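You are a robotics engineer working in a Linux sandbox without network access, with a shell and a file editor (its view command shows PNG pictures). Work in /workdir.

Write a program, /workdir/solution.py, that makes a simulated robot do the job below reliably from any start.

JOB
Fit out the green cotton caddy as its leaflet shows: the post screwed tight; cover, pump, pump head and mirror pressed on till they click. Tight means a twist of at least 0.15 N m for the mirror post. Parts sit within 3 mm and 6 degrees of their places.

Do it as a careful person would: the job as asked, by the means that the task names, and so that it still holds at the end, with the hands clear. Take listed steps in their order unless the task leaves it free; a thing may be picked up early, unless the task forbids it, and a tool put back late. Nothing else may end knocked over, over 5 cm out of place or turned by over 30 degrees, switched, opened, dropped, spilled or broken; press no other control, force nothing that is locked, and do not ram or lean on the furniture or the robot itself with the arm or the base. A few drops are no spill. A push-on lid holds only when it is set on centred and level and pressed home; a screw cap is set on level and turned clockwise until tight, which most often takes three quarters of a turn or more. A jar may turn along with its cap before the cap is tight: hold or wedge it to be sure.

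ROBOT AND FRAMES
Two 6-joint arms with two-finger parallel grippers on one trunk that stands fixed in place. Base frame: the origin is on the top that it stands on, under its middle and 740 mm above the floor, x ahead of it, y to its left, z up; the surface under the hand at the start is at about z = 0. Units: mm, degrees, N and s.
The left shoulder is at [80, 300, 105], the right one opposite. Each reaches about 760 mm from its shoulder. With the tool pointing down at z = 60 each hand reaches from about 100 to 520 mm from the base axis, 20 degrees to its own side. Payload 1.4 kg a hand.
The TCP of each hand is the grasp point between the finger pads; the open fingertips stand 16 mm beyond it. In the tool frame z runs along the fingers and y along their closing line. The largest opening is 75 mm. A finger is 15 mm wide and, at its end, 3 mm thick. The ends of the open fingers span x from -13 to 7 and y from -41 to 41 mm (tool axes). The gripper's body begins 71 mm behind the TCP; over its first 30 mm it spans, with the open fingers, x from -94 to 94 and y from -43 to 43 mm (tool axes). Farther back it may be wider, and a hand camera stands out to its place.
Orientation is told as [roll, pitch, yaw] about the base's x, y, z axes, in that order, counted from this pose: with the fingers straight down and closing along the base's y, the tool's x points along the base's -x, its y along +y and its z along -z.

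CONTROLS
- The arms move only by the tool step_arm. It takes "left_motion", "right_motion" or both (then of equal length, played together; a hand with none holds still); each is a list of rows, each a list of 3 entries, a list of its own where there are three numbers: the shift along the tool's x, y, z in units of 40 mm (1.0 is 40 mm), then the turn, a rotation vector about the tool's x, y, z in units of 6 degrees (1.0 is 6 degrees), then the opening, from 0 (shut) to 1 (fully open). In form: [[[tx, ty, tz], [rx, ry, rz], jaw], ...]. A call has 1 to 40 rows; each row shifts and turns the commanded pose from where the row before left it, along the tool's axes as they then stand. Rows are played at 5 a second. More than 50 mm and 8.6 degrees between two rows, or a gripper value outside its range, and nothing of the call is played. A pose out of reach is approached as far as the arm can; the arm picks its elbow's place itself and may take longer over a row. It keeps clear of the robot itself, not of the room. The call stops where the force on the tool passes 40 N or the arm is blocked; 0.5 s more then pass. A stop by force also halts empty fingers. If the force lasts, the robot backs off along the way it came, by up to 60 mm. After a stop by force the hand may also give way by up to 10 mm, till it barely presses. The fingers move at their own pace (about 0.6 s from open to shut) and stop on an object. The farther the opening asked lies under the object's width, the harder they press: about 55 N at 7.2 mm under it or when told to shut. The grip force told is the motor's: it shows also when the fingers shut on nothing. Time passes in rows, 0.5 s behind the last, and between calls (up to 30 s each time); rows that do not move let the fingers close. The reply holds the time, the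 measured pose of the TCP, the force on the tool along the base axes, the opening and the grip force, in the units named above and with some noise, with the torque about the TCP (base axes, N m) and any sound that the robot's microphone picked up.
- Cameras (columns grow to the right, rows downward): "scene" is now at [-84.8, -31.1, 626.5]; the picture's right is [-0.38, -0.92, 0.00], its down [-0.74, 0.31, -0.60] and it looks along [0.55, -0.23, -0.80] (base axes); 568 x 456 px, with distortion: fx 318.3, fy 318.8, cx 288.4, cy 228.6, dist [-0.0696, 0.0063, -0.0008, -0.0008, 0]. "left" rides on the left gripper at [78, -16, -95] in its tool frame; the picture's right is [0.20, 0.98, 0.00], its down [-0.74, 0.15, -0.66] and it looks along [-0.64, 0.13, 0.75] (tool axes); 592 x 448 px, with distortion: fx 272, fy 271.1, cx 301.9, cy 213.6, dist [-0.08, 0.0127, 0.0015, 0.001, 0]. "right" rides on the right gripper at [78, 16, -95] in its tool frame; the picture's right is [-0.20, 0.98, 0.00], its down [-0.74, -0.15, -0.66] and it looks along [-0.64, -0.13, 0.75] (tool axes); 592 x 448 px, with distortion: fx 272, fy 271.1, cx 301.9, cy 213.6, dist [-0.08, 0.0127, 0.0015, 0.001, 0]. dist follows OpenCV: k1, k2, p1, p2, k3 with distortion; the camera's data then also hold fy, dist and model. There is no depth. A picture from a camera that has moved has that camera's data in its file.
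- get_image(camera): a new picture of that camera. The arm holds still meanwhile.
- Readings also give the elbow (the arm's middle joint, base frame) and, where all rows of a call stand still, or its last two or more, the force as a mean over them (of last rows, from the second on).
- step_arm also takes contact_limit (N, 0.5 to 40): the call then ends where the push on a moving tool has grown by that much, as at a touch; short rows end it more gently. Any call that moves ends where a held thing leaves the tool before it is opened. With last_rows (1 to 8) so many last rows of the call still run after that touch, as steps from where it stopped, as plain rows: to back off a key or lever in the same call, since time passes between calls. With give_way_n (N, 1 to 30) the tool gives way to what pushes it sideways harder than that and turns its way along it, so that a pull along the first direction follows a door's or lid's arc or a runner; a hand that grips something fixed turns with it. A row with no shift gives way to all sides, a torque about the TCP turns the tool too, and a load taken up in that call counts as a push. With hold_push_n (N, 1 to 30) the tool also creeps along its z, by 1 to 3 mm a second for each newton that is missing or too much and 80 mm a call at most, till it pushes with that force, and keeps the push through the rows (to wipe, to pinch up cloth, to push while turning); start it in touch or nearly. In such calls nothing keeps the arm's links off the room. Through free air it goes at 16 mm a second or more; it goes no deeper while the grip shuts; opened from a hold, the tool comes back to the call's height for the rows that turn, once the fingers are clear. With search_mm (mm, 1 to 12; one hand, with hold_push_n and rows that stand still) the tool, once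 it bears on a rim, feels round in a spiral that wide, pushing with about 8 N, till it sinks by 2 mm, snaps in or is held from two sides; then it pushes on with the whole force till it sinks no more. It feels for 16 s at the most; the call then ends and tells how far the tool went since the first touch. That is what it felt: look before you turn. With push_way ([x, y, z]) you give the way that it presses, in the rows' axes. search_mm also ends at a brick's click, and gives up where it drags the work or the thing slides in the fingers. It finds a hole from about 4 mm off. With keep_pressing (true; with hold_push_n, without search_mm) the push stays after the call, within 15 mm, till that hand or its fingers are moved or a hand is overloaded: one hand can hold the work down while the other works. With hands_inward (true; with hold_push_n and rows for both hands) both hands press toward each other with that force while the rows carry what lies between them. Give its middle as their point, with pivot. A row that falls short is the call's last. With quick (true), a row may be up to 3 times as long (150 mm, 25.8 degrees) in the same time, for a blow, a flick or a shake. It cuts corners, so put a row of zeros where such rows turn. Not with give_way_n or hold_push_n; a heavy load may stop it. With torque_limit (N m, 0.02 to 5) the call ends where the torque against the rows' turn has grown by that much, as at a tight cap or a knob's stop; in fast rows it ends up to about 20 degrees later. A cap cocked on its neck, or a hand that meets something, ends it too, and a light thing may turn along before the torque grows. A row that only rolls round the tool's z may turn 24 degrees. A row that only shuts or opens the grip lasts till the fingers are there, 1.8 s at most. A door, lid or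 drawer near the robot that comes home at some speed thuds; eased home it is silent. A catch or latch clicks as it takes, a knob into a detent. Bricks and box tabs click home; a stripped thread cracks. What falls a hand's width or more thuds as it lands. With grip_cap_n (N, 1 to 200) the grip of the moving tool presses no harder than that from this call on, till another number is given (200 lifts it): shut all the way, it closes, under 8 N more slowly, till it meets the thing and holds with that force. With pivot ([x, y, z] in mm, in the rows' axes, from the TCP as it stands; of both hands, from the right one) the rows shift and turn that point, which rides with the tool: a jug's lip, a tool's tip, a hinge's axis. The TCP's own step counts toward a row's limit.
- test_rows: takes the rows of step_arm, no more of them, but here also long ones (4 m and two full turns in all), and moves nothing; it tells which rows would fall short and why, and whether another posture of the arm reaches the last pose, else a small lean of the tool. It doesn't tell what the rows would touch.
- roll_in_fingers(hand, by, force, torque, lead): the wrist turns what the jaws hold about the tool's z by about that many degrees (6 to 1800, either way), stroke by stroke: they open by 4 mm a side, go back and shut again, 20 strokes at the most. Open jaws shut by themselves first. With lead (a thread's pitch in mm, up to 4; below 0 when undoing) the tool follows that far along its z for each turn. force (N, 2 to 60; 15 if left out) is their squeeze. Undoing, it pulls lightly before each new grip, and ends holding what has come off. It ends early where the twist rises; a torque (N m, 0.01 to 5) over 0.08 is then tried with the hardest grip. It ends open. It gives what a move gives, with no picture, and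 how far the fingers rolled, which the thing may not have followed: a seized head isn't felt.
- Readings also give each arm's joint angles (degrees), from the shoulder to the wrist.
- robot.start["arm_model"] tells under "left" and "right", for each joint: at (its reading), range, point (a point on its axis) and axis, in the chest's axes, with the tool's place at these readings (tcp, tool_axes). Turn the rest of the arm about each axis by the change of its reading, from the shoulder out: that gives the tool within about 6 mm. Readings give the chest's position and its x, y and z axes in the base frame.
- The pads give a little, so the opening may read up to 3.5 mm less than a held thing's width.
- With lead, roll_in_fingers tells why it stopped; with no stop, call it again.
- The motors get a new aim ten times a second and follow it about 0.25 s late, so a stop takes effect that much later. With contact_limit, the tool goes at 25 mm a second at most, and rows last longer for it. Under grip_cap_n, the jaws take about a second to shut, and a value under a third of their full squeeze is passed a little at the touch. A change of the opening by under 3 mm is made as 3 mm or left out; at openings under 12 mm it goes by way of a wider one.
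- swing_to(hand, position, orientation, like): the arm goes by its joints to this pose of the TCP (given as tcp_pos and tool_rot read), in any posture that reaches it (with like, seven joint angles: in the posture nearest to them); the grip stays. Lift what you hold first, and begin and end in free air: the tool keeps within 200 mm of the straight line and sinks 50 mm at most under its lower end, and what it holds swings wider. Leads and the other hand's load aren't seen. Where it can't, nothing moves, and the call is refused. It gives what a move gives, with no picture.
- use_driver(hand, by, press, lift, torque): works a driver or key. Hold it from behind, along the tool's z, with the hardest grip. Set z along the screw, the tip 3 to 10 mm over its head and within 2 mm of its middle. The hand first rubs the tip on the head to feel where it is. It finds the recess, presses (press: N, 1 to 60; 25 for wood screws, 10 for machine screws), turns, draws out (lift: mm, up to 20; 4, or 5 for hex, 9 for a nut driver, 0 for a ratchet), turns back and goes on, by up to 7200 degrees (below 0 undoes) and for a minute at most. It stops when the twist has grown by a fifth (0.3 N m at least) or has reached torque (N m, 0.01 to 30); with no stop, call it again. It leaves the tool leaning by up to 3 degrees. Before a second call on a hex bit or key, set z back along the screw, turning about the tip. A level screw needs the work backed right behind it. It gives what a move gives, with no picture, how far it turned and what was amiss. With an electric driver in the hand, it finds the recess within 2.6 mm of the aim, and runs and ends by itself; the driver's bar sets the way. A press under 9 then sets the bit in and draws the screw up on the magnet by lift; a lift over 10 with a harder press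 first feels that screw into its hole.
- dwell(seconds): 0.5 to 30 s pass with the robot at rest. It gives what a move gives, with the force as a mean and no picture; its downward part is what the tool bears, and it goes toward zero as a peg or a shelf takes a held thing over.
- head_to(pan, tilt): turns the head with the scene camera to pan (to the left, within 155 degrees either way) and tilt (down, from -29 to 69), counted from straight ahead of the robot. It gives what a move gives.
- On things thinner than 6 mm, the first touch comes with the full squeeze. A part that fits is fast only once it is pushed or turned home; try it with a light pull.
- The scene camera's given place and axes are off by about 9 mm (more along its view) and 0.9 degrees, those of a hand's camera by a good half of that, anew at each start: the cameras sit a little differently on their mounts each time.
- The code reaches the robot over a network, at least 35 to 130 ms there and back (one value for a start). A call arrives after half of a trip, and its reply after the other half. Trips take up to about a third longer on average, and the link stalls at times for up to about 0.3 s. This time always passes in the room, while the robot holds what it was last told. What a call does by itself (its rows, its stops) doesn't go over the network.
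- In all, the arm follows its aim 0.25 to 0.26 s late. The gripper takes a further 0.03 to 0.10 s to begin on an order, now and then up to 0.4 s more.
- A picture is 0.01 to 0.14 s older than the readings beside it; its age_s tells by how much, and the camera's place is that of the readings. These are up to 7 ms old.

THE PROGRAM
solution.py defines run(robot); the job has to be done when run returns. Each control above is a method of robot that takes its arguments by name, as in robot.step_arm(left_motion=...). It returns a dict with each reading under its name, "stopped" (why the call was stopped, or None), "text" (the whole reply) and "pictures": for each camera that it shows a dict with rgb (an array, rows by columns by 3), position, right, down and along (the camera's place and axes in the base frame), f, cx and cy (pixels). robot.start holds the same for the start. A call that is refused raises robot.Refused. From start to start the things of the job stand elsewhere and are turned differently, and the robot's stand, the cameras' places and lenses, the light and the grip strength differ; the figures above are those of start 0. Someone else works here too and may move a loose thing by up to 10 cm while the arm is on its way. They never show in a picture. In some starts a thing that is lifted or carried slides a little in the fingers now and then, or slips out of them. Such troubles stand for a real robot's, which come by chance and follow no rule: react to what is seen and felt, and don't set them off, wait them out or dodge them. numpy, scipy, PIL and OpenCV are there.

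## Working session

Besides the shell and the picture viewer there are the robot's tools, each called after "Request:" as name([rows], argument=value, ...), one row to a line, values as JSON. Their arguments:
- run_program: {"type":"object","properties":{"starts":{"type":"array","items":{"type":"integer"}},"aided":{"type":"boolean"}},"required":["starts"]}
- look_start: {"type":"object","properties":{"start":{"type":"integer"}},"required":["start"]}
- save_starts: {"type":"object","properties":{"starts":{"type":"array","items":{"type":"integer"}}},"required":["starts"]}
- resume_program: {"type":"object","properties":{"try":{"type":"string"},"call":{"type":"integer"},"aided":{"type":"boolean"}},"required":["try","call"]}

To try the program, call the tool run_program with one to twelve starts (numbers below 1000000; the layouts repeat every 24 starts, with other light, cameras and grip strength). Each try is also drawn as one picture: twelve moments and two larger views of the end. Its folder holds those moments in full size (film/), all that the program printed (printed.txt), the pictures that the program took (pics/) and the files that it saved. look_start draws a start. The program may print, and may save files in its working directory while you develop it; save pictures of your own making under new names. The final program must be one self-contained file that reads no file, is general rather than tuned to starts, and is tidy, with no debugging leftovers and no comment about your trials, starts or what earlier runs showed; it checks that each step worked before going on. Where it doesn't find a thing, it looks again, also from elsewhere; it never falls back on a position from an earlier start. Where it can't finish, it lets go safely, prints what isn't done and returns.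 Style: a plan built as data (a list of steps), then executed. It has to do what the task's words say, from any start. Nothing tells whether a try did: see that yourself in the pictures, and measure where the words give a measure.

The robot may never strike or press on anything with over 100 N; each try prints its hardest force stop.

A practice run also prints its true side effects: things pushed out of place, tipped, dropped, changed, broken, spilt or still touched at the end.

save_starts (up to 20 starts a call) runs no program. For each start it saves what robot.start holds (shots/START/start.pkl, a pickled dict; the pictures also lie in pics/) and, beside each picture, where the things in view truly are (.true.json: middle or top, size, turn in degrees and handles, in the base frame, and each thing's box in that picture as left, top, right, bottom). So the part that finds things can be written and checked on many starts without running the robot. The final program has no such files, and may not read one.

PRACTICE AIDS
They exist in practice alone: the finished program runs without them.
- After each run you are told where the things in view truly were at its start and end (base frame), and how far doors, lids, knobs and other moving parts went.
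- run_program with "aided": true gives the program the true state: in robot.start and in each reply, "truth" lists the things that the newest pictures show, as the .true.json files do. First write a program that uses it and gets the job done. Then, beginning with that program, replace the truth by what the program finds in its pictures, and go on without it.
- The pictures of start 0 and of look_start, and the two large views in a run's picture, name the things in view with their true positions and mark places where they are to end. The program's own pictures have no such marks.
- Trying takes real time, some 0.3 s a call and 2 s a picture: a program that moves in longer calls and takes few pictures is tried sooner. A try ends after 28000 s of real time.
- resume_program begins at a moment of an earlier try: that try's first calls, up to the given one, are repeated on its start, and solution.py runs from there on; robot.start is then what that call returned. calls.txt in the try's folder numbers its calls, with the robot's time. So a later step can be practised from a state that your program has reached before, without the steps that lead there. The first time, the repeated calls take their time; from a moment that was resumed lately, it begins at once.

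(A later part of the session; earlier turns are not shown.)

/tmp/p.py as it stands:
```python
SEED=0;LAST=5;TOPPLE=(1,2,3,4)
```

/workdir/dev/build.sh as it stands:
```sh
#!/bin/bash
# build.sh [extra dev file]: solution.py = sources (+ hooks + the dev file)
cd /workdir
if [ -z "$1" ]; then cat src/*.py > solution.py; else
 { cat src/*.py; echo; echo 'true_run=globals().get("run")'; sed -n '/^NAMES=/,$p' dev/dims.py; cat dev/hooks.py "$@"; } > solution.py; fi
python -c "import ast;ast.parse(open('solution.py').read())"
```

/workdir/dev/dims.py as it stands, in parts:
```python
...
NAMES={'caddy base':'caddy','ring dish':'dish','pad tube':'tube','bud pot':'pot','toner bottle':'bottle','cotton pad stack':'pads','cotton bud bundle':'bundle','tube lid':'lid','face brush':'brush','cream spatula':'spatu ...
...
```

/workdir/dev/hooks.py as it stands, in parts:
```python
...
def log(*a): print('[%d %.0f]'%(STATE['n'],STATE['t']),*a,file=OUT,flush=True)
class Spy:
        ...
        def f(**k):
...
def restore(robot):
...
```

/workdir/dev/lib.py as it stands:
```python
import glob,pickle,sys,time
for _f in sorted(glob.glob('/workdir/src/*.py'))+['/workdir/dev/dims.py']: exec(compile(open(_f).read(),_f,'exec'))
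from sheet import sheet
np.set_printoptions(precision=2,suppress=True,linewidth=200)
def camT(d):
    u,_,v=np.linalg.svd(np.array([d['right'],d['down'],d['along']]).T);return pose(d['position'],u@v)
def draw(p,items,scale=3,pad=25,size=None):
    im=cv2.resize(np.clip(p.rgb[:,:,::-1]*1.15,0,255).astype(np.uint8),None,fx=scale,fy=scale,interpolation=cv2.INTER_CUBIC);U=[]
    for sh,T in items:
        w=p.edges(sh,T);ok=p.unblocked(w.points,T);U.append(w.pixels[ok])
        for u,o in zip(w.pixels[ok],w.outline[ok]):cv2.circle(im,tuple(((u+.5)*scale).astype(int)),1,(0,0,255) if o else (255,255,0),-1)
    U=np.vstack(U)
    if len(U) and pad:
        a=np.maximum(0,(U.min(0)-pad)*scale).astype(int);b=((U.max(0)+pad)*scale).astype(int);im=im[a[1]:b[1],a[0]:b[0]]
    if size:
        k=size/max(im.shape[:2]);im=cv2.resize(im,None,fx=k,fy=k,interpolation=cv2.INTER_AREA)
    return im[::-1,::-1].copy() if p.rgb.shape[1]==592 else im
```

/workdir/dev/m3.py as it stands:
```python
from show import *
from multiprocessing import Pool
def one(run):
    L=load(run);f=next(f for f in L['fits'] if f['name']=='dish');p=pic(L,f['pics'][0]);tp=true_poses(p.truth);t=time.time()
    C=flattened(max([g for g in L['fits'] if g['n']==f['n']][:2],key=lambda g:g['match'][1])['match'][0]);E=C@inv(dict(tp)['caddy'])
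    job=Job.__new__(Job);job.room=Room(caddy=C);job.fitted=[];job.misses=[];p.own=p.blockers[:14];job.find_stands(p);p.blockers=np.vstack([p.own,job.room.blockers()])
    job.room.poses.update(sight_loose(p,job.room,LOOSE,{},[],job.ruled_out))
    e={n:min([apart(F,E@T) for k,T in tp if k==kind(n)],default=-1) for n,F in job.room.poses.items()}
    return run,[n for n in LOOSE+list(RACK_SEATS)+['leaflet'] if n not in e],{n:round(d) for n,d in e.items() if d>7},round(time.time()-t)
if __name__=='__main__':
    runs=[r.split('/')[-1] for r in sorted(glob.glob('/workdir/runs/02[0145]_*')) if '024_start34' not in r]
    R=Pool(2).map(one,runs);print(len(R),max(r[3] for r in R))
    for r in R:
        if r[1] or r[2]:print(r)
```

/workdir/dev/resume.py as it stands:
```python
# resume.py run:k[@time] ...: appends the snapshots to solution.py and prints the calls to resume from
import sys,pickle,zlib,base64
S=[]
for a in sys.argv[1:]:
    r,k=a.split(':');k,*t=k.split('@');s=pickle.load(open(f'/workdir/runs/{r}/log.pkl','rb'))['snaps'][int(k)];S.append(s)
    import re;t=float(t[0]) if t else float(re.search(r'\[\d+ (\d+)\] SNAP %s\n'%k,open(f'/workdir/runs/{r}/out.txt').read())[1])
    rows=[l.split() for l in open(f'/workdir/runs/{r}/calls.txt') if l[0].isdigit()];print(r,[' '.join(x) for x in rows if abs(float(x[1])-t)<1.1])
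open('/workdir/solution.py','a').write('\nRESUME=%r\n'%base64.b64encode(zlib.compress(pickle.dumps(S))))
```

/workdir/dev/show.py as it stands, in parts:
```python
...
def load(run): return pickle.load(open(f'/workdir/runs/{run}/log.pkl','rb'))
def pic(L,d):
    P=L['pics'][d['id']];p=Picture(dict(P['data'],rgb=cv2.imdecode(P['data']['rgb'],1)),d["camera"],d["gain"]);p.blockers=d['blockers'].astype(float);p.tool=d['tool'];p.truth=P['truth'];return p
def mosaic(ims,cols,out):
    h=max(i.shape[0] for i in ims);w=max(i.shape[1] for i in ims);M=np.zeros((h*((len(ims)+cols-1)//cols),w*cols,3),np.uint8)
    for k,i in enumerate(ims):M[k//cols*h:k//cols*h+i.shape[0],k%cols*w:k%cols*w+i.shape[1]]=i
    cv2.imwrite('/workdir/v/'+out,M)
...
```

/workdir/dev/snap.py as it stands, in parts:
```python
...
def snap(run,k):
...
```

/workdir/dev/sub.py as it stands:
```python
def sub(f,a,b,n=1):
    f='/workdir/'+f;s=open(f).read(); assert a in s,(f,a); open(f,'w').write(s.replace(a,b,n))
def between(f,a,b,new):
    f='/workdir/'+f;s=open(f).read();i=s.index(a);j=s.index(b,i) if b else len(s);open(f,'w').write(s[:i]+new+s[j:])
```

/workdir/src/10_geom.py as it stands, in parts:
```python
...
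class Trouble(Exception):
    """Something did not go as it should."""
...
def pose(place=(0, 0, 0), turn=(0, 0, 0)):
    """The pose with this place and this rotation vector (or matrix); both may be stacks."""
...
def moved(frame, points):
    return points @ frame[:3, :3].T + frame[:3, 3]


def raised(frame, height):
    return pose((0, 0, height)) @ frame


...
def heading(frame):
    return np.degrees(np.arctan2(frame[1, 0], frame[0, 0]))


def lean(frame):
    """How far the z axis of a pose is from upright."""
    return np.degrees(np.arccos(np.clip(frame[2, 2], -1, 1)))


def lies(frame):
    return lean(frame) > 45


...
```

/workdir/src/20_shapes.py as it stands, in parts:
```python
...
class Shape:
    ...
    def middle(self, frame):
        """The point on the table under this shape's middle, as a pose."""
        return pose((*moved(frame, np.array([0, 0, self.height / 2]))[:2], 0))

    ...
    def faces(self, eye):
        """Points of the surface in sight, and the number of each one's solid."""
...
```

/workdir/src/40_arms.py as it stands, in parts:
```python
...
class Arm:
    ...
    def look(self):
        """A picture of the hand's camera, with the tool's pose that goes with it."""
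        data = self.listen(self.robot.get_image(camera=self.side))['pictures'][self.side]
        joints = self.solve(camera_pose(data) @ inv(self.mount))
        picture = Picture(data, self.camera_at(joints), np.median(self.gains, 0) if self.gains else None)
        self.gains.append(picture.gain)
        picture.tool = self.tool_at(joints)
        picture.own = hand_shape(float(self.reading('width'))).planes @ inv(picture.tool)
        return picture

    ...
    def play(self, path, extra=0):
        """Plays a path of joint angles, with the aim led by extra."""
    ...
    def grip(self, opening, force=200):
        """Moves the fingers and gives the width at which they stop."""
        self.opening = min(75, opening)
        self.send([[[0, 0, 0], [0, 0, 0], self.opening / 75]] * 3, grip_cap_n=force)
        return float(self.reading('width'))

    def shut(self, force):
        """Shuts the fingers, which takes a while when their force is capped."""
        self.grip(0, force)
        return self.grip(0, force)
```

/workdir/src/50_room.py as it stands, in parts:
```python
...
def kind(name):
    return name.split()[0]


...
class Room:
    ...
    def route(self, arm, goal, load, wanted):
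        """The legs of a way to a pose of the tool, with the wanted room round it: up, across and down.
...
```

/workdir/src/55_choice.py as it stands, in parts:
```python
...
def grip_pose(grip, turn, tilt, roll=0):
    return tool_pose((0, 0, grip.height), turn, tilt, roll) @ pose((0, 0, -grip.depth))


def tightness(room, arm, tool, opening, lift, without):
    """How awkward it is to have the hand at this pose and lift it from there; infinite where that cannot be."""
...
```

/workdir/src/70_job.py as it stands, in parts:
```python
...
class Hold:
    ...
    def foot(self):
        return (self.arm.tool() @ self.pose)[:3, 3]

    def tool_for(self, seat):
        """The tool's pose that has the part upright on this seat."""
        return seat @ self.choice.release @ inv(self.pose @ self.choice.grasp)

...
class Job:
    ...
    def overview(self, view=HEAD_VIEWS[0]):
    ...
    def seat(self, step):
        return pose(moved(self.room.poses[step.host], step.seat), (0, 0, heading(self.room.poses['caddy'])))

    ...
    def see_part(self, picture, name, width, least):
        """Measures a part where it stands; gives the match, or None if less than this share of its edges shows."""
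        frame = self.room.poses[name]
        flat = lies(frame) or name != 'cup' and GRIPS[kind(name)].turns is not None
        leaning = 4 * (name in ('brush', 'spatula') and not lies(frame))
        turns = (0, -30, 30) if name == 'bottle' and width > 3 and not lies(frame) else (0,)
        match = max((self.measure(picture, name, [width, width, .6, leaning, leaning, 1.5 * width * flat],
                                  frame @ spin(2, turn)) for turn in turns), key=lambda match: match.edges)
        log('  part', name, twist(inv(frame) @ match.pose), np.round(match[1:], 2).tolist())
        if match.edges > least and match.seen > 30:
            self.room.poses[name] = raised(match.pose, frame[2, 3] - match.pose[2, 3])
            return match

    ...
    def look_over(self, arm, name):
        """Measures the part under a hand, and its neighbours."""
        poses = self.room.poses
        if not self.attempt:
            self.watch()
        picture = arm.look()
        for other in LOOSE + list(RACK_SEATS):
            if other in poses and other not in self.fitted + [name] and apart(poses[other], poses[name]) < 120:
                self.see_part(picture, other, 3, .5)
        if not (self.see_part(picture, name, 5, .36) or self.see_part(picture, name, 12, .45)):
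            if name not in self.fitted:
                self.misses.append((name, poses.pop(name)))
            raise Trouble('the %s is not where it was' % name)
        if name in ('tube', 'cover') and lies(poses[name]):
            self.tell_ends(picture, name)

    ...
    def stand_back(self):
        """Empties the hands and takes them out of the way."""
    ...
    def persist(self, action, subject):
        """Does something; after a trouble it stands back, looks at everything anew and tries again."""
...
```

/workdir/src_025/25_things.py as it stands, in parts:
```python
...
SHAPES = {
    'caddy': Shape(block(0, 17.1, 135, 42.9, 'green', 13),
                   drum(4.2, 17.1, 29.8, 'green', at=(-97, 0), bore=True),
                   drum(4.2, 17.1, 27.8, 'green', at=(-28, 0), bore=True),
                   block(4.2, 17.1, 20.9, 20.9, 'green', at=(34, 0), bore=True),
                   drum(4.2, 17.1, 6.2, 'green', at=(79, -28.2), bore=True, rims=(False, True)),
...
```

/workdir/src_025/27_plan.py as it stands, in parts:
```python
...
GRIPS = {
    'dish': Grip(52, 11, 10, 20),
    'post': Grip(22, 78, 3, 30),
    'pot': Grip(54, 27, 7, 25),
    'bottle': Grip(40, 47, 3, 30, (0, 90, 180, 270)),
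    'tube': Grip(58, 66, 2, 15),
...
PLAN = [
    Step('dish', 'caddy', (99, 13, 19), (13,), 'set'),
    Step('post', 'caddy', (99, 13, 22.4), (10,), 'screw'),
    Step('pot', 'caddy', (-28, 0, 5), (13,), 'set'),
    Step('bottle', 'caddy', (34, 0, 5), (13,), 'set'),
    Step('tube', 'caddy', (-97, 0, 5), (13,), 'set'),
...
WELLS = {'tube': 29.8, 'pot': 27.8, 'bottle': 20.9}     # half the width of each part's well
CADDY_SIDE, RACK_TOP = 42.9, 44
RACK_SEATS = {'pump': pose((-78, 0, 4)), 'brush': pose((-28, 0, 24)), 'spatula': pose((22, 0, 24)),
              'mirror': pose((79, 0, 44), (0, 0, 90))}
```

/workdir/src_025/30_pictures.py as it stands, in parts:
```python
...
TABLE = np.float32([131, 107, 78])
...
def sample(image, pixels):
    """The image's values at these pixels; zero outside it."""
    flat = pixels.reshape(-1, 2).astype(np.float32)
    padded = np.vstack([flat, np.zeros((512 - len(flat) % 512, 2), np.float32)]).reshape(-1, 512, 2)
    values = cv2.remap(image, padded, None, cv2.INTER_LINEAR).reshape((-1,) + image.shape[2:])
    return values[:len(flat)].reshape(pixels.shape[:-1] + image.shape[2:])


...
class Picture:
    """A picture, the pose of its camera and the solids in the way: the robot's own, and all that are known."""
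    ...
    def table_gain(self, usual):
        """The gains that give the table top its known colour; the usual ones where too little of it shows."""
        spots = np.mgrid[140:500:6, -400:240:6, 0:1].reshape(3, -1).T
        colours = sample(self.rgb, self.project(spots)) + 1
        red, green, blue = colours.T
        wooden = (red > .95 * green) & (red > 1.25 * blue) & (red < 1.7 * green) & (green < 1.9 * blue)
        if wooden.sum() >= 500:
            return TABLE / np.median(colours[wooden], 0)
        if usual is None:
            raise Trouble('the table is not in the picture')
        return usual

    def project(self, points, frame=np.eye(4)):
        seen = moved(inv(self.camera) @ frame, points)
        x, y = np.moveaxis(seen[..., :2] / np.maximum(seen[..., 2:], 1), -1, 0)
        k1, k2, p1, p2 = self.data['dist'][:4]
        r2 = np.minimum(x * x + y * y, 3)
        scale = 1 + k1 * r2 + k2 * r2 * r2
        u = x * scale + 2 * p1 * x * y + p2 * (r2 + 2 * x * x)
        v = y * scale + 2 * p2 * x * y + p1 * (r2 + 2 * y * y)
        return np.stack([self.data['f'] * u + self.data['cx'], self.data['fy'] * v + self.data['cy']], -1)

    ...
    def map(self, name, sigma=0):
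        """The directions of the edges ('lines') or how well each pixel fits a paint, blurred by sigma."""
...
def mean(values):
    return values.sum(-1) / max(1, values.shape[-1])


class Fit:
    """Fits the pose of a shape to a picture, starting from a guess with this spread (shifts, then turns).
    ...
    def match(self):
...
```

```bash
cd /workdir/dev; cat > q.py <<'E'
from show import *
ims=[]
for run,n in (('033_start65',326),('033_start65',340),('031_start52',325),('031_start52',323)):
    L=load(run);f=[f for f in L['fits'] if f['n']==n and f['name']=='pads'][-1];p=pic(L,f['pics'][0])
    print(run,n,p.gain,[g['pics'][0]['gain'] for g in L['fits'] if g['name']=='tube'][-3:])
    pts,_=p.faces(SHAPES['pads'],f['match'][0]);print(np.median(sample(p.hue,p.project(pts,f['match'][0])),0))
    ims.append(np.ascontiguousarray(p.data['rgb'][::-1,::-1,::-1]))
mosaic(ims,2,'s.png')
E
python q.py
```

```text
033_start65 326 [2.47 2.26 2.  ] [array([0.91, 0.95, 0.99], dtype=float32), array([0.93, 0.96, 1.  ], dtype=float32), array([0.94, 0.97, 1.02], dtype=float32)]
[ 5.77  0.11 -0.17]
033_start65 340 [0.93 0.97 1.01] [array([0.91, 0.95, 0.99], dtype=float32), array([0.93, 0.96, 1.  ], dtype=float32), array([0.94, 0.97, 1.02], dtype=float32)]
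[ 4.89 -0.02 -0.01]
031_start52 325 [1.35 1.27 1.22] [array([1.41, 1.47, 1.56], dtype=float32), array([1.48, 1.54, 1.63], dtype=float32), array([1.43, 1.49, 1.58], dtype=float32)]
[ 5.04  0.09 -0.1 ]
031_start52 323 [1.33 1.29 1.25] [array([1.41, 1.47, 1.56], dtype=float32), array([1.48, 1.54, 1.63], dtype=float32), array([1.43, 1.49, 1.58], dtype=float32)]
[ 5.07  0.06 -0.09]
```

View /workdir/v/s.png

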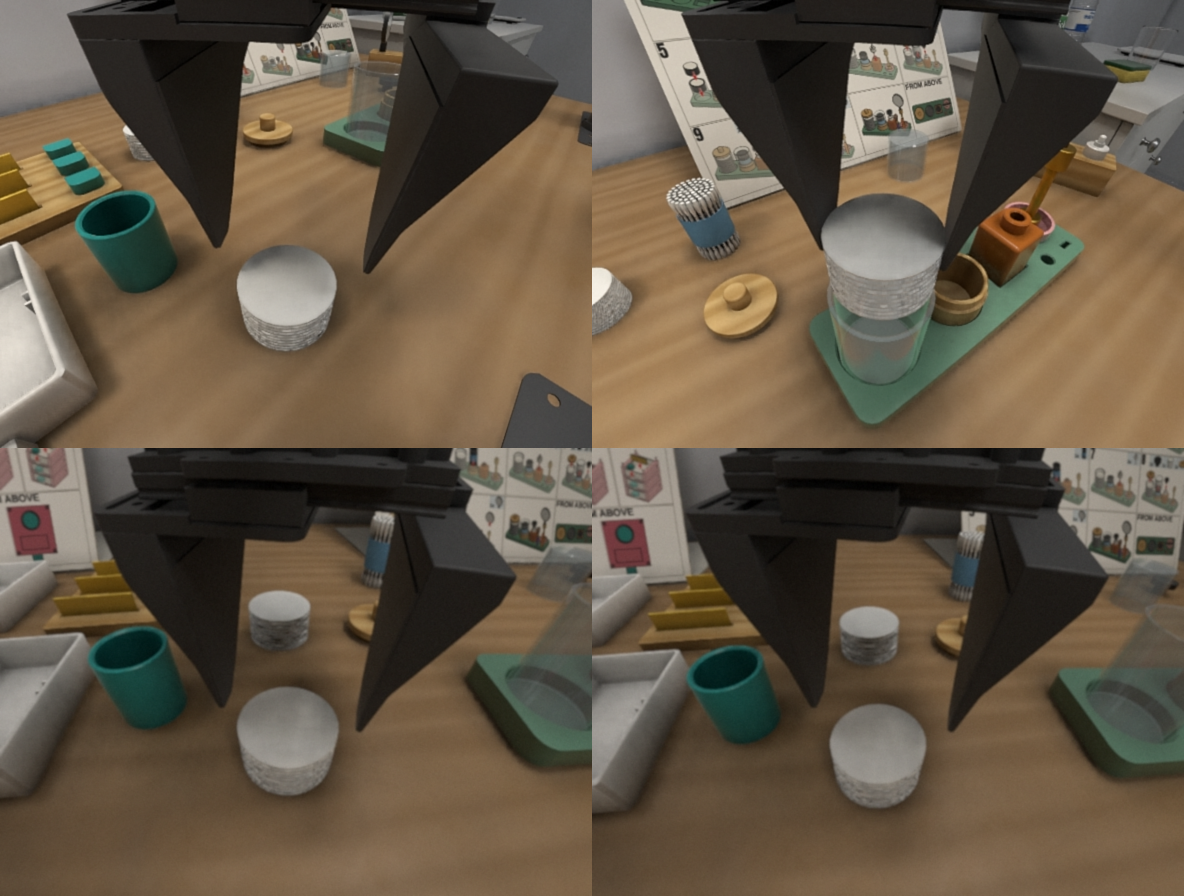

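```bash
cd /workdir/dev; cat > q.py <<'E'
from show import *
for run in ('033_start65','031_start52','033_start57','033_start60'):
    L=load(run);G={}
    for f in L['fits']:
        d=f['pics'][0]
        if d['id'] is None or d['tool'] is None:continue
        G[d['id']]=(d['gain'],(inv(d['tool'])@d['camera'])[1,3]>0,f['name'])
    for side in (0,1):
        g=np.array([v[0] for v in G.values() if v[1]==side]);l=np.log(g);m=np.median(l,0)
        print(run,side,len(g),np.exp(m),'first10',np.exp(np.median(l[:10],0)),'bright',np.percentile((l-m)[:,1],[0,5,25,75,95,100]),'b/r',np.percentile((l-m)@[-1,0,1],[0,5,25,75,95,100]))
E
python q.py
```

```text
033_start65 0 70 [1.02 1.06 1.11] first10 [1.01 1.04 1.07] bright [-0.21 -0.17 -0.09  0.04  0.76  0.98] b/r [-0.3  -0.28 -0.02 -0.    0.01  0.03]
033_start65 1 74 [0.89 0.85 0.83] first10 [0.93 0.89 0.87] bright [-0.12 -0.08 -0.04  0.05  0.15  0.26] b/r [-0.05 -0.01 -0.    0.02  0.04  0.06]
031_start52 0 68 [1.36 1.39 1.43] first10 [1.34 1.38 1.42] bright [-0.19 -0.18 -0.07  0.07  0.15  0.3 ] b/r [-0.16 -0.06 -0.01  0.02  0.04  0.04]
031_start52 1 76 [1.36 1.37 1.36] first10 [1.31 1.32 1.31] bright [-0.22 -0.13 -0.07  0.07  0.4   0.62] b/r [-0.03 -0.02 -0.01  0.02  0.06  0.12]
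033_start57 0 26 [1.3  1.26 1.2 ] first10 [1.34 1.3  1.24] bright [-0.13 -0.12 -0.07  0.04  0.08  0.13] b/r [-0.02 -0.01 -0.    0.01  0.01  0.02]
033_start57 1 136 [1.11 1.1  1.05] first10 [1.11 1.09 1.03] bright [-0.16 -0.11 -0.05  0.05  0.13  0.3 ] b/r [-0.05 -0.04 -0.01  0.    0.02  0.06]
033_start60 0 68 [1.31 1.3  1.3 ] first10 [1.31 1.3  1.3 ] bright [-0.22 -0.12 -0.06  0.04  0.12  0.16] b/r [-0.06 -0.05 -0.01  0.01  0.02  0.02]
033_start60 1 78 [1.36 1.32 1.3 ] first10 [1.36 1.32 1.29] bright [-0.15 -0.11 -0.04  0.07  0.21  0.33] b/r [-0.1  -0.04 -0.02  0.01  0.03  0.06]
```

```bash
cd /workdir; cat > /tmp/e.py <<'E'
exec(open('/workdir/dev/sub.py').read())
P='src/30_pictures.py'
between(P,"        if wooden.sum() >= 500:","    def project(",'''        if usual is not None:
            off = np.log(colours * usual / TABLE)
            wooden &= (abs(off[:, 1]) < .4) & (np.ptp(off, axis=1) < .12)
        if wooden.sum() >= 500:
            return TABLE / np.median(colours[wooden], 0)
        if usual is None:
            raise Trouble('the table is not in the picture')
        return usual

''')
sub('src/40_arms.py',"np.median(self.gains, 0) if self.gains else None)","np.median(self.gains, 0) if len(self.gains) > 4 else None)")
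sub('src/70_job.py',"        if match.edges > least and match.seen > 30:\n            self.room.poses[name] = raised","        if match.edges > least and match.colour > .15 and match.seen > 30:\n            self.room.poses[name] = raised")
E
python /tmp/e.py; cd dev; cat > q.py <<'E'
from show import *
for run in ('033_start65','031_start52','033_start60'):
    L=load(run);G={}
    for f in L['fits']:
        d=f['pics'][0]
        if d['id'] is None or d['tool'] is None:continue
        G[d['id']]=(d,(inv(d['tool'])@d['camera'])[1,3]>0,f['name'])
    for side in (0,1):
        g=[]
        for d,s,_ in G.values():
            if s==side:
                P=L['pics'][d['id']];g.append(Picture(dict(P['data'],rgb=cv2.imdecode(P['data']['rgb'],1)),d['camera'],np.median(g,0) if len(g)>4 else None).gain)
        l=np.log(g);m=np.median(l,0)
        print(run,side,len(g),np.exp(m),'bright',np.percentile((l-m)[:,1],[0,5,25,75,95,100]),'b/r',np.percentile((l-m)@[-1,0,1],[0,5,25,75,95,100]))
E
python q.py
```

```text
033_start65 0 70 [0.92 0.96 1.  ] bright [-0.11 -0.1  -0.05  0.02  0.1   0.11] b/r [-0.02 -0.02 -0.01  0.01  0.01  0.02]
033_start65 1 74 [0.86 0.81 0.8 ] bright [-0.14 -0.1  -0.03  0.05  0.11  0.2 ] b/r [-0.03 -0.01 -0.    0.01  0.02  0.03]
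031_start52 0 68 [1.24 1.29 1.33] bright [-0.14 -0.11 -0.06  0.03  0.09  0.14] b/r [-0.03 -0.02 -0.    0.01  0.02  0.02]
031_start52 1 76 [1.27 1.27 1.26] bright [-0.17 -0.13 -0.05  0.03  0.08  0.11] b/r [-0.01 -0.    0.    0.01  0.02  0.04]
033_start60 0 68 [1.22 1.21 1.22] bright [-0.17 -0.09 -0.04  0.04  0.07  0.1 ] b/r [-0.02 -0.01 -0.    0.01  0.02  0.02]
033_start60 1 78 [1.28 1.24 1.23] bright [-0.1  -0.08 -0.04  0.05  0.17  0.26] b/r [-0.03 -0.02 -0.01  0.    0.01  0.03]
```

```bash
cd /workdir/dev; cat > q.py <<'E'
from show import *
from multiprocessing import Pool
import collections
def one(run):
    L=load(run);g={0:[],1:[]};P={};out=[]
    for f in L['fits']:
        d=f['pics'][0]
        if d['id'] is None or d['tool'] is None or f['name']=='hand':continue
        s=int((inv(d['tool'])@d['camera'])[1,3]>0)
        if d['id'] not in P:
            Q=L['pics'][d['id']];P={d['id']:Picture(dict(Q['data'],rgb=cv2.imdecode(Q['data']['rgb'],1)),d['camera'],np.median(g[s],0) if len(g[s])>4 else None)};g[s].append(P[d['id']].gain);done=set()
        if f['name'] in done or f['match'][4]<30:continue
        done.add(f['name']);p=P[d['id']];p.blockers=d['blockers'].astype(float)
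        F=Fit(p,SHAPES[f['name']],f['guess'],[1]*6,f['about']);F.basis=f['basis'];F.state=np.zeros(len(F.basis));m=F.match()
        out.append((f['name'],f['match'][1],m.edges,f['match'][2],m.colour,norm((m.pose-f['match'][0])[:3,3])))
    return out
if __name__=='__main__':
    D=collections.defaultdict(list)
    for o in Pool(2).map(one,('033_start65','031_start52','033_start60','033_start57')):
        for r in o:D[r[0]].append(r[1:])
    for k,v in D.items():v=np.array(v);print(k,len(v),'mean',v.mean(0),'p5',np.percentile(v,5,0)[:4])
E
python q.py
```

```text
caddy 321 mean [0.64 0.63 0.82 0.82 0.02] p5 [0.46 0.46 0.57 0.57]
pot 78 mean [0.56 0.55 0.59 0.56 0.01] p5 [0.36 0.35 0.29 0.28]
head 34 mean [0.54 0.52 0.85 0.85 0.02] p5 [0.4  0.37 0.76 0.77]
dish 32 mean [0.59 0.58 0.85 0.8  0.02] p5 [0.51 0.48 0.64 0.51]
post 42 mean [0.58 0.57 0.88 0.86 0.02] p5 [0.51 0.47 0.69 0.68]
bundle 47 mean [0.46 0.46 0.63 0.6  0.12] p5 [0.38 0.36 0.49 0.43]
lid 39 mean [0.69 0.68 0.88 0.87 0.01] p5 [0.63 0.63 0.81 0.74]
pads 78 mean [0.7  0.73 0.82 0.9  0.01] p5 [0.42 0.55 0.   0.74]
bottle 57 mean [0.47 0.46 0.72 0.7  0.04] p5 [0.38 0.36 0.49 0.41]
tube 82 mean [0.79 0.78 0.73 0.74 0.01] p5 [0.63 0.62 0.55 0.59]
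cup 7 mean [0.33 0.33 0.66 0.7  0.34] p5 [0.21 0.22 0.31 0.48]
brush 46 mean [0.6  0.59 0.79 0.77 0.04] p5 [0.41 0.4  0.57 0.53]
pump 54 mean [0.56 0.55 0.76 0.72 0.02] p5 [0.4  0.37 0.43 0.31]
cover 48 mean [0.72 0.72 0.9  0.89 0.02] p5 [0.65 0.65 0.79 0.78]
mirror 41 mean [0.48 0.47 0.37 0.36 0.01] p5 [0.39 0.39 0.17 0.15]
spatula 36 mean [0.71 0.7  0.79 0.76 0.13] p5 [0.5  0.47 0.61 0.55]
```

```bash
cd /workdir; cat > /tmp/e.py <<'E'
exec(open('/workdir/dev/sub.py').read())
J='src/70_job.py'
sub(J," and match.colour > .15 and match.seen > 30:"," and match.seen > 30:")
sub(J,"""        if not (self.see_part(picture, name, 5, .36) or self.see_part(picture, name, 12, .45)):
""","""        if not (self.see_part(picture, name, 5, .45 if name in CLEAR else .31) or self.see_part(picture, name, 12, .45)):
""")
sub(J,"if name in ('tube', 'cover') and lies(poses[name]):","if name in CLEAR and lies(poses[name]):")
sub('src/27_plan.py',"CADDY_SIDE, RACK_TOP = 42.9, 44\n","CLEAR = ('tube', 'cover')\nCADDY_SIDE, RACK_TOP = 42.9, 44\n")
import re
f='/workdir/src/30_pictures.py';s=open(f).read()
s=re.sub(r"^(    '(?!black|table)\w+': \(\()([\d.]+)",lambda m:m[1]+'%.1f'%(float(m[2])-.1),s,flags=re.M);open(f,'w').write(s)
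E
python /tmp/e.py; sed -n 5,21p src/30_pictures.py; cd dev; python q.py; python m3.py
```

```text
PAINTS = {
    'green': ((3.6, 5.3), (-.45, -.18), (-.28, -.06)),
    'pink': ((4.1, 5.4), (.22, .48), (-.07, .12)),
    'brass': ((3.4, 5.0), (.2, .55), (-2.2, -.58)),
    'amber': ((3.4, 4.9), (.38, .75), (-1.3, -.36)),
    'orange': ((3.7, 5.0), (.38, .75), (-1.3, -.44)),
    'wood': ((3.5, 5.3), (.17, .33), (-.65, -.38)),
    'clear': ((4.3, 5.4), (-.06, .11), (-.15, .1)),
    'cotton': ((4.6, 6.0), (-.05, .05), (-.05, .07)),
    'white': ((4.5, 6.0), (-.05, .06), (-.07, .07)),
    'blue': ((4.0, 5.1), (-.5, -.15), (.08, .35)),
    'purple': ((3.6, 4.7), (.22, .6), (.1, .8)),
    'tan': ((4.0, 5.0), (.13, .26), (-.19, -.06)),
    'black': ((2.5, 4.15), (-.1, .1), (-.14, .15)),
    'teal': ((3.2, 5.0), (-2.5, -.6), (-.15, .2)),
    'table': ((3.6, 5.2), (.14, .27), (-.42, -.22)),
}
caddy 321 mean [0.64 0.63 0.82 0.82 0.02] p5 [0.46 0.46 0.57 0.58]
pot 78 mean [0.56 0.55 0.59 0.59 0.01] p5 [0.36 0.36 0.29 0.28]
head 34 mean [0.54 0.52 0.85 0.85 0.02] p5 [0.4  0.37 0.76 0.77]
dish 32 mean [0.59 0.58 0.85 0.85 0.02] p5 [0.51 0.49 0.64 0.62]
post 42 mean [0.58 0.57 0.88 0.88 0.01] p5 [0.51 0.49 0.69 0.7 ]
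bundle 47 mean [0.46 0.47 0.63 0.67 0.11] p5 [0.38 0.38 0.49 0.5 ]
lid 39 mean [0.69 0.69 0.88 0.87 0.01] p5 [0.63 0.63 0.81 0.74]
pads 78 mean [0.7  0.75 0.82 0.92 0.01] p5 [0.42 0.56 0.   0.78]
bottle 57 mean [0.47 0.46 0.72 0.73 0.05] p5 [0.38 0.36 0.49 0.48]
tube 82 mean [0.79 0.78 0.73 0.74 0.01] p5 [0.63 0.63 0.55 0.59]
cup 7 mean [0.33 0.33 0.66 0.74 0.32] p5 [0.21 0.22 0.31 0.52]
brush 46 mean [0.6  0.6  0.79 0.81 0.04] p5 [0.41 0.4  0.57 0.58]
pump 54 mean [0.56 0.57 0.76 0.8  0.02] p5 [0.4  0.39 0.43 0.52]
cover 48 mean [0.72 0.72 0.9  0.92 0.07] p5 [0.65 0.65 0.79 0.83]
mirror 41 mean [0.48 0.47 0.37 0.36 0.01] p5 [0.39 0.39 0.17 0.15]
spatula 36 mean [0.71 0.7  0.79 0.8  0.12] p5 [0.5  0.49 0.61 0.61]
Still running in the background as job /tmp/bash_jobs.1000/a0aea4300b07 (pid 9395).
```

```bash
tail -4 /tmp/bash_jobs.1000/a0aea4300b07/stdout; cd /workdir; rm -rf src_033; cp -r src src_033; grep -n "SNAP [5-9]\|SNAP 1[0-4]" runs/033_start55/out.txt | tr '\n' ' '
```

```text
spatula 36 mean [0.71 0.7  0.79 0.8  0.12] p5 [0.5  0.49 0.61 0.61]
39 38
('020_start3', [], {'bottle': 10}, 33)
('024_start25', [], {'head': 8}, 30)
160:[327 618] SNAP 5 186:[355 655] SNAP 6 212:[383 694] SNAP 7 243:[416 736] SNAP 8 283:[456 800] SNAP 9 318:[492 848] SNAP 10 345:[522 883] SNAP 11 372:[554 927] SNAP 12 404:[599 985] SNAP 13 427:[630 1025] SNAP 14 
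```

```bash
cd /workdir; cat > dev/x8.py <<'E'
# lets the step's part fall somewhere on its way, then lets the job recover
def truth_of(job,name):
    job.overview();return [(t['centre'],t['tilt'],t['yaw']) for t in STATE['last'] if NAMES.get(t['name'])==kind(name)]
_place=Job.place;DUE=set()
def _dropping(job,step):
    if step.part in DUE:
        DUE.discard(step.part);hold,arm=job.hold,job.hold.arm
        legs=job.room.route(arm,raised(hold.tool_for(job.seat(step)),step.rims[0]+16),hold.load(),12);path=np.vstack(legs)
        k=1+int(RNG.random()*len(path)*.85);arm.play(path[:k]);at=hold.foot();arm.grip(hold.grip.width+16);arm.shut(hold.grip.force)
        log('DROPPED',step.part,k,len(path),at);raise Trouble('dev drop')
    _place(job,step)
Job.place=_dropping
_survey=Job.survey
def _survey2(job):
    _survey(job);n=STATE.get('part')
    if n:log('  TRUE',n,[(t['centre'],t['tilt']) for t in STATE['truth'].get([a for a,v in NAMES.items() if v==kind(n)][0],[])],'seen',n in job.room.poses and (SHAPES[kind(n)].middle(job.room.poses[n])[:2,3],round(lean(job.room.poses[n]))))
Job.survey=_survey2
def main(robot):
    global RNG
    job,first=restore(robot);RNG=np.random.default_rng(int(robot.start['t']*10)+SEED)
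    for k in range(first,LAST):
        step=PLAN[k];STATE['quiet']=[a for a,v in NAMES.items() if v==kind(step.part)][0];STATE['part']=step.part
        if step.host!='caddy' and step.host not in job.fitted:continue
        if k in DROP:DUE.add(step.part)
        try:job.persist(job.do,step);log('RESULT ok',step.part)
        except Trouble as e:
            log('RESULT FAILED',step.part,e);job.stand_back();job.fitted.append(step.part);job.room.poses.setdefault(step.part,pose((900,900,0)))
    job.stand_back()
E
echo "SEED=0;LAST=12;DROP=(5,6,7,9,10,11)" > /tmp/p.py; dev/build.sh dev/x8.py /tmp/p.py; python dev/resume.py 033_start55:5 033_start59:5
```

```text
033_start55 ['332 618.2 s step_arm', '333 618.3 s get_image']
033_start59 ['322 621.6 s step_arm', '323 621.8 s get_image', '324 622.8 s test_rows']
```

Request:
resume_program(try="033_start55", call=333, aided=true)

```text
start 55: the program ran to its end; ended at 1323 s after 461 calls; force stops 0; side effects: none; picture: runs/034_start55/film.png
truly, at the start (base frame, mm): caddy base middle [280.0, -47.0, 16.0], turned -93.0 degrees; ring dish middle [385.0, -96.0, 7.0], turned -119.0 degrees; pad tube middle [201.0, 173.0, 39.0], turned -59.0 degrees; bud pot middle [440.0, -2.0, 20.0], turned -96.0 degrees; toner bottle middle [478.0, 171.0, 35.0], turned -71.0 degrees; cotton pad stack middle [295.0, 228.0, 15.0], turned -71.0 degrees; cotton pad stack middle [379.0, 225.0, 15.0], turned -64.0 degrees; cotton bud bundle middle [488.0, 81.0, 36.0], turned -101.0 degrees; tube lid middle [387.0, 109.0, 14.0], turned -124.0 degrees; face brush middle [378.0, -303.0, 78.0], turned -108.0 degrees; cream spatula middle [425.0, -319.0, 68.0], turned -18.0 degrees; mirror post middle [174.0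, -223.0, 49.0], turned -109.0 degrees; toner pump middle [330.0, -288.0, 39.0], turned -108.0 degrees; bud cover middle [472.0, -105.0, 27.0], turned -87.0 degrees; pump head middle [381.0, -191.0, 11.0], turned -115.0 degrees; swivel mirror middle [480.0, -336.0, 84.0], turned -108.0 degrees
truly, at the end (base frame, mm): caddy base middle [280.0, -47.0, 16.0], turned -93.0 degrees; ring dish middle [286.0, -147.0, 26.0], turned -103.0 degrees; pad tube middle [285.0, 49.0, 44.0], turned -64.0 degrees; bud pot middle [281.0, -20.0, 25.0], turned -83.0 degrees; toner bottle middle [277.0, -81.0, 40.0], turned 177.0 degrees; cotton pad stack middle [284.0, 50.0, 24.0], turned -100.0 degrees; cotton pad stack middle [284.0, 50.0, 54.0], turned -90.0 degrees; cotton bud bundle middle [280.0, -20.0, 45.0], turned -125.0 degrees; tube lid middle [285.0, 49.0, 90.0], turned -151.0 degrees; face brush middle [378.0, -303.0, 78.0], turned -108.0 degrees; cream spatula middle [425.0, -319.0, 68.0], turned -18.0 degrees; mirror post middle [287.0, -147.0, 71.0], turned 6.0 degrees; toner pump middle [277.0, -81.0, 58.0], turned -50.0 degrees; bud cover middle [281.0, -20.0, 62.0], turned 81.0 degrees; pump head middle [277.0, -81.0, 94.0], turned -135.0 degrees; swivel mirror middle [479.0, -336.0, 84.0], turned -108.0 degrees
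Trying again: dev drop.
Trying again: dev drop.
Trying again: dev drop.
Trying again: dev drop.
Trying again: dev drop.
Trying again: dev drop.
```

Request:
resume_program(try="033_start59", call=323, aided=true)

```text
start 59: the program ran to its end; ended at 1469 s after 480 calls; force stops 0; side effects: none; picture: runs/035_start59/film.png
truly, at the start (base frame, mm): caddy base middle [263.0, -58.0, 16.0], turned -96.0 degrees; ring dish middle [443.0, -67.0, 7.0], turned -60.0 degrees; pad tube middle [195.0, 141.0, 39.0], turned -99.0 degrees; bud pot middle [394.0, 39.0, 20.0], turned -90.0 degrees; toner bottle middle [449.0, 214.0, 35.0], turned -94.0 degrees; cotton pad stack middle [216.0, 260.0, 15.0], turned -103.0 degrees; cotton pad stack middle [367.0, 222.0, 15.0], turned -77.0 degrees; cotton bud bundle middle [472.0, 21.0, 36.0], turned -73.0 degrees; tube lid middle [369.0, 142.0, 14.0], turned -91.0 degrees; face brush middle [321.0, -326.0, 78.0], turned -109.0 degrees; cream spatula middle [368.0, -342.0, 68.0], turned -19.0 degrees; mirror post middle [239.0, -225.0, 49.0], turned -91.0 degrees; toner pump middle [274.0, -309.0, 39.0], turned -109.0 degrees; bud cover middle [382.0, -152.0, 27.0], turned -103.0 degrees; pump head middle [474.0, -200.0, 11.0], turned -99.0 degrees; swivel mirror middle [422.0, -361.0, 84.0], turned -109.0 degrees
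truly, at the end (base frame, mm): caddy base middle [264.0, -59.0, 16.0], turned -96.0 degrees; ring dish middle [265.0, -159.0, 26.0], turned -25.0 degrees; pad tube middle [274.0, 38.0, 44.0], turned -99.0 degrees; bud pot middle [266.0, -31.0, 25.0], turned -125.0 degrees; toner bottle middle [259.0, -92.0, 40.0], turned 174.0 degrees; cotton pad stack middle [273.0, 38.0, 24.0], turned -134.0 degrees; cotton pad stack middle [273.0, 39.0, 54.0], turned -94.0 degrees; cotton bud bundle middle [265.0, -31.0, 45.0], turned -74.0 degrees; tube lid middle [257.0, 102.0, 23.0], turned -109.0 degrees; face brush middle [321.0, -326.0, 78.0], turned -109.0 degrees; cream spatula middle [368.0, -342.0, 68.0], turned -19.0 degrees; mirror post middle [265.0, -158.0, 71.0], turned -12.0 degrees; toner pump middle [259.0, -92.0, 58.0], turned -45.0 degrees; bud cover middle [266.0, -31.0, 62.0], turned -76.0 degrees; pump head middle [259.0, -92.0, 94.0], turned -96.0 degrees; swivel mirror middle [422.0, -361.0, 84.0], turned -109.0 degrees
Trying again: dev drop.
Trying again: dev drop.
Trying again: dev drop.
Trying again: dev drop.
Trying again: dev drop.
Trying again: dev drop.
Trying again: the lid is not where it was.
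Trying again: the lid is not where it was.
Trying again: the lid is not where it was.
Trying again: the lid is not where it was.
```

```bash
cd /workdir; for r in $(ls -d runs/03[45]_*); do echo == $r; grep "DROPPED\|TRUE\|RESULT\|TROUBLE\|Error" $r/out.txt | grep -v "dev drop" | cut -c1-170 | awk '{k=$0; sub(/^\[[0-9 ]*\]/,"",k); if(!s[k]++)print}'; done
```

```text
== runs/034_start55
[346 648] DROPPED pads 1 2 19 [302.5 213.6  46.4]
[349 653]   TRUE pads 1 [([290.0, 232.0, 15.0], 0), ([379.0, 225.0, 15.0], 0)] seen (array([296.7, 214.8]), 0)
[374 701] RESULT ok pads 1
[393 733] DROPPED pads 2 16 20 [244.3 114.5  89.4]
[397 740]   TRUE pads 2 [([285.0, 50.0, 24.0], 0), ([239.0, 114.0, 15.0], 0)] seen (array([248.1,  98.2]), 0)
[422 792] RESULT ok pads 2
[440 819] DROPPED bundle 17 20 [325.7 -29.8  52.9]
[451 839]   TRUE bundle [([489.0, 83.0, 36.0], 0)] seen (array([498.,  71.]), 0)
[477 884] RESULT ok bundle
[519 950] RESULT ok pump
[538 978] DROPPED cover 16 21 [348.  -41.1  90.1]
[542 985]   TRUE cover [([377.0, -52.0, 27.0], 90)] seen (array([386., -63.]), 90)
[628 1147] RESULT ok cover
[651 1173] DROPPED head 10 16 [ 371.8 -100.2   74.8]
[655 1180]   TRUE head [([361.0, -89.0, 11.0], 0)] seen (array([ 372.1, -102.4]), 0)
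[682 1230] RESULT ok head
[703 1263] DROPPED lid 8 14 [291.7 167.8  78. ]
[706 1269]   TRUE lid [([283.0, 182.0, 14.0], 0)] seen (array([291. , 169.1]), 0)
[733 1316] RESULT ok lid
== runs/035_start59
[335 654] DROPPED pads 1 7 21 [239.5 199.6  68.6]
[339 661]   TRUE pads 1 [([241.0, 181.0, 15.0], 0), ([367.0, 222.0, 15.0], 0)] seen (array([231.7, 175.3]), 0)
[364 723] RESULT ok pads 1
[383 758] DROPPED pads 2 14 21 [201.8 154.8  85.7]
[387 764]   TRUE pads 2 [([273.0, 38.0, 24.0], 0), ([212.0, 166.0, 15.0], 0)] seen (array([205.5, 159.9]), 0)
[412 823] RESULT ok pads 2
[430 852] DROPPED bundle 11 19 [355.2 -26.5  50.4]
[433 859]   TRUE bundle [([364.0, -31.0, 36.0], 0)] seen (array([362. , -33.3]), 0)
[460 913] RESULT ok bundle
[497 972] RESULT ok pump
[516 999] DROPPED cover 8 18 [396.1 -60.2  76.8]
[520 1007]   TRUE cover [([398.0, -61.0, 27.0], 0)] seen (array([392.9, -61.2]), 0)
[553 1066] RESULT ok cover
[572 1089] DROPPED head 11 22 [ 377.9 -121.6   72.2]
[575 1095]   TRUE head [([380.0, -122.0, 11.0], 0)] seen (array([ 377.2, -124.1]), 0)
[602 1142] RESULT ok head
[623 1177] DROPPED lid 13 16 [245.6 103.3  94.5]
[626 1183]   TRUE lid [([257.0, 102.0, 23.0], 26)] seen (array([252.2,  98.3]), 95)
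[630 1207] TROUBLE the lid is not where it was
[635 1220]   TRUE lid [([257.0, 102.0, 23.0], 26)] seen (array([252.6,  98.5]), 95)
[648 1274]   TRUE lid [([257.0, 102.0, 23.0], 26)] seen (array([260.7, 102. ]), 0)
[662 1325]   TRUE lid [([257.0, 102.0, 23.0], 26)] seen (array([260.5, 102.2]), 0)
[694 1469]   TRUE lid [([257.0, 102.0, 23.0], 26)] seen False
[694 1469] TROUBLE the lid is not to be seen
[694 1469] RESULT FAILED lid the lid is not to be seen
```

```bash
cd /workdir/dev; cat > q.py <<'E'
from snap import *
for run in ('033_start55','033_start56','033_start57','033_start59','033_start63','033_start64'):
  out=[]
  for k in (8,12,13,14):
    L,room,arms,S=snap(run,k);step=PLAN[k];name=step.part;g=GRIPS[name]
    seat=pose(moved(room.poses[step.host],step.seat),(0,0,heading(room.poses['caddy'])));room.poses.pop(name)
    if name=='spatula':g=g._replace(width=18,turns=(90,270))
    g=g._replace(depth=max(g.depth,{'pump':9,'brush':6,'spatula':15,'mirror':12}[name]));res=[]
    for arm,tilt in product(arms.values(),(40,48,55,62,-40,-55)):
        c=min(tightness(room,arm,seat@grip_pose(g,t,tilt),g.width+7,step.rims[0]+14,[name]) for t in (g.turns or range(0,360,15)))
        if c<20:res.append('%s%d:%.0f'%(arm.side[0],tilt,c))
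    out.append(name+' '+' '.join(res))
  print(run[-2:],' | '.join(out))
E
python q.py
```

```text
55 pump r40:3 r48:3 r55:3 r62:3 r-40:3 r-55:2 l40:3 l48:3 l55:3 l62:3 l-40:3 l-55:2 | spatula r40:0 r48:0 r55:0 r62:0 r-40:0 r-55:0 l40:0 l48:0 l55:0 l62:0 l-40:0 l-55:0 | brush r40:0 r48:0 r55:0 r62:0 r-40:0 r-55:0 l40:0 l48:0 l55:0 l62:0 l-40:0 l-55:0 | mirror r40:0 r48:0 r55:0 r62:0 l55:0 l62:0 l-40:0 l-55:0
56 pump r40:3 r48:3 r55:3 r62:3 r-40:3 r-55:2 l40:3 l48:3 l55:3 l62:3 l-40:3 l-55:2 | spatula r40:0 r-40:0 r-55:1 l40:0 l48:0 l55:0 l62:0 l-40:1 | brush r40:0 r48:0 r55:0 r62:0 r-40:0 r-55:1 l40:0 l48:0 l55:0 l62:0 l-40:1 l-55:1 | mirror l40:0 l48:0 l55:0 l62:0
57 pump r40:3 r48:3 r55:3 r62:3 r-40:3 r-55:2 l40:3 l48:3 l55:3 l62:3 l-55:2 | spatula  | brush r40:0 r48:0 r55:0 r62:0 r-40:0 r-55:0 l40:0 l48:0 l55:0 l62:0 | mirror r40:0 r48:0 r55:0 r62:0
59 pump r40:3 r48:3 r55:3 r62:3 r-40:3 r-55:2 l40:3 l48:3 l55:3 l62:3 l-40:3 l-55:2 | spatula r40:0 r48:0 r55:0 r62:0 r-40:0 r-55:0 l40:0 l48:0 l55:0 l62:0 l-40:0 l-55:0 | brush r40:0 r48:0 r55:0 r62:0 r-40:0 r-55:0 l40:0 l48:0 l55:0 l62:0 l-40:0 l-55:0 | mirror r40:0 r48:0 r55:0 r62:0 r-40:1 r-55:0 l55:0 l62:0 l-40:0 l-55:0
63 pump r40:3 r48:3 r55:3 r62:3 r-40:3 r-55:2 l40:3 l48:3 l55:3 l62:3 l-40:3 l-55:2 | spatula  | brush r40:0 r48:0 r55:0 r62:0 r-40:0 r-55:0 l40:0 l48:0 l55:0 l62:0 | mirror r40:0 r48:0 r55:0 r62:0
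64 pump r40:3 r48:3 r55:3 r62:3 r-40:3 r-55:2 l40:3 l48:3 l55:3 l62:3 l-40:3 l-55:2 | spatula r40:1 r-40:0 r-55:1 l40:0 l48:0 l55:0 l62:0 | brush r40:0 r48:0 r55:0 r62:0 r-40:0 r-55:1 l40:0 l48:0 l55:0 l62:0 l-40:1 l-55:1 | mirror l40:0 l48:0 l55:0 l62:0
```

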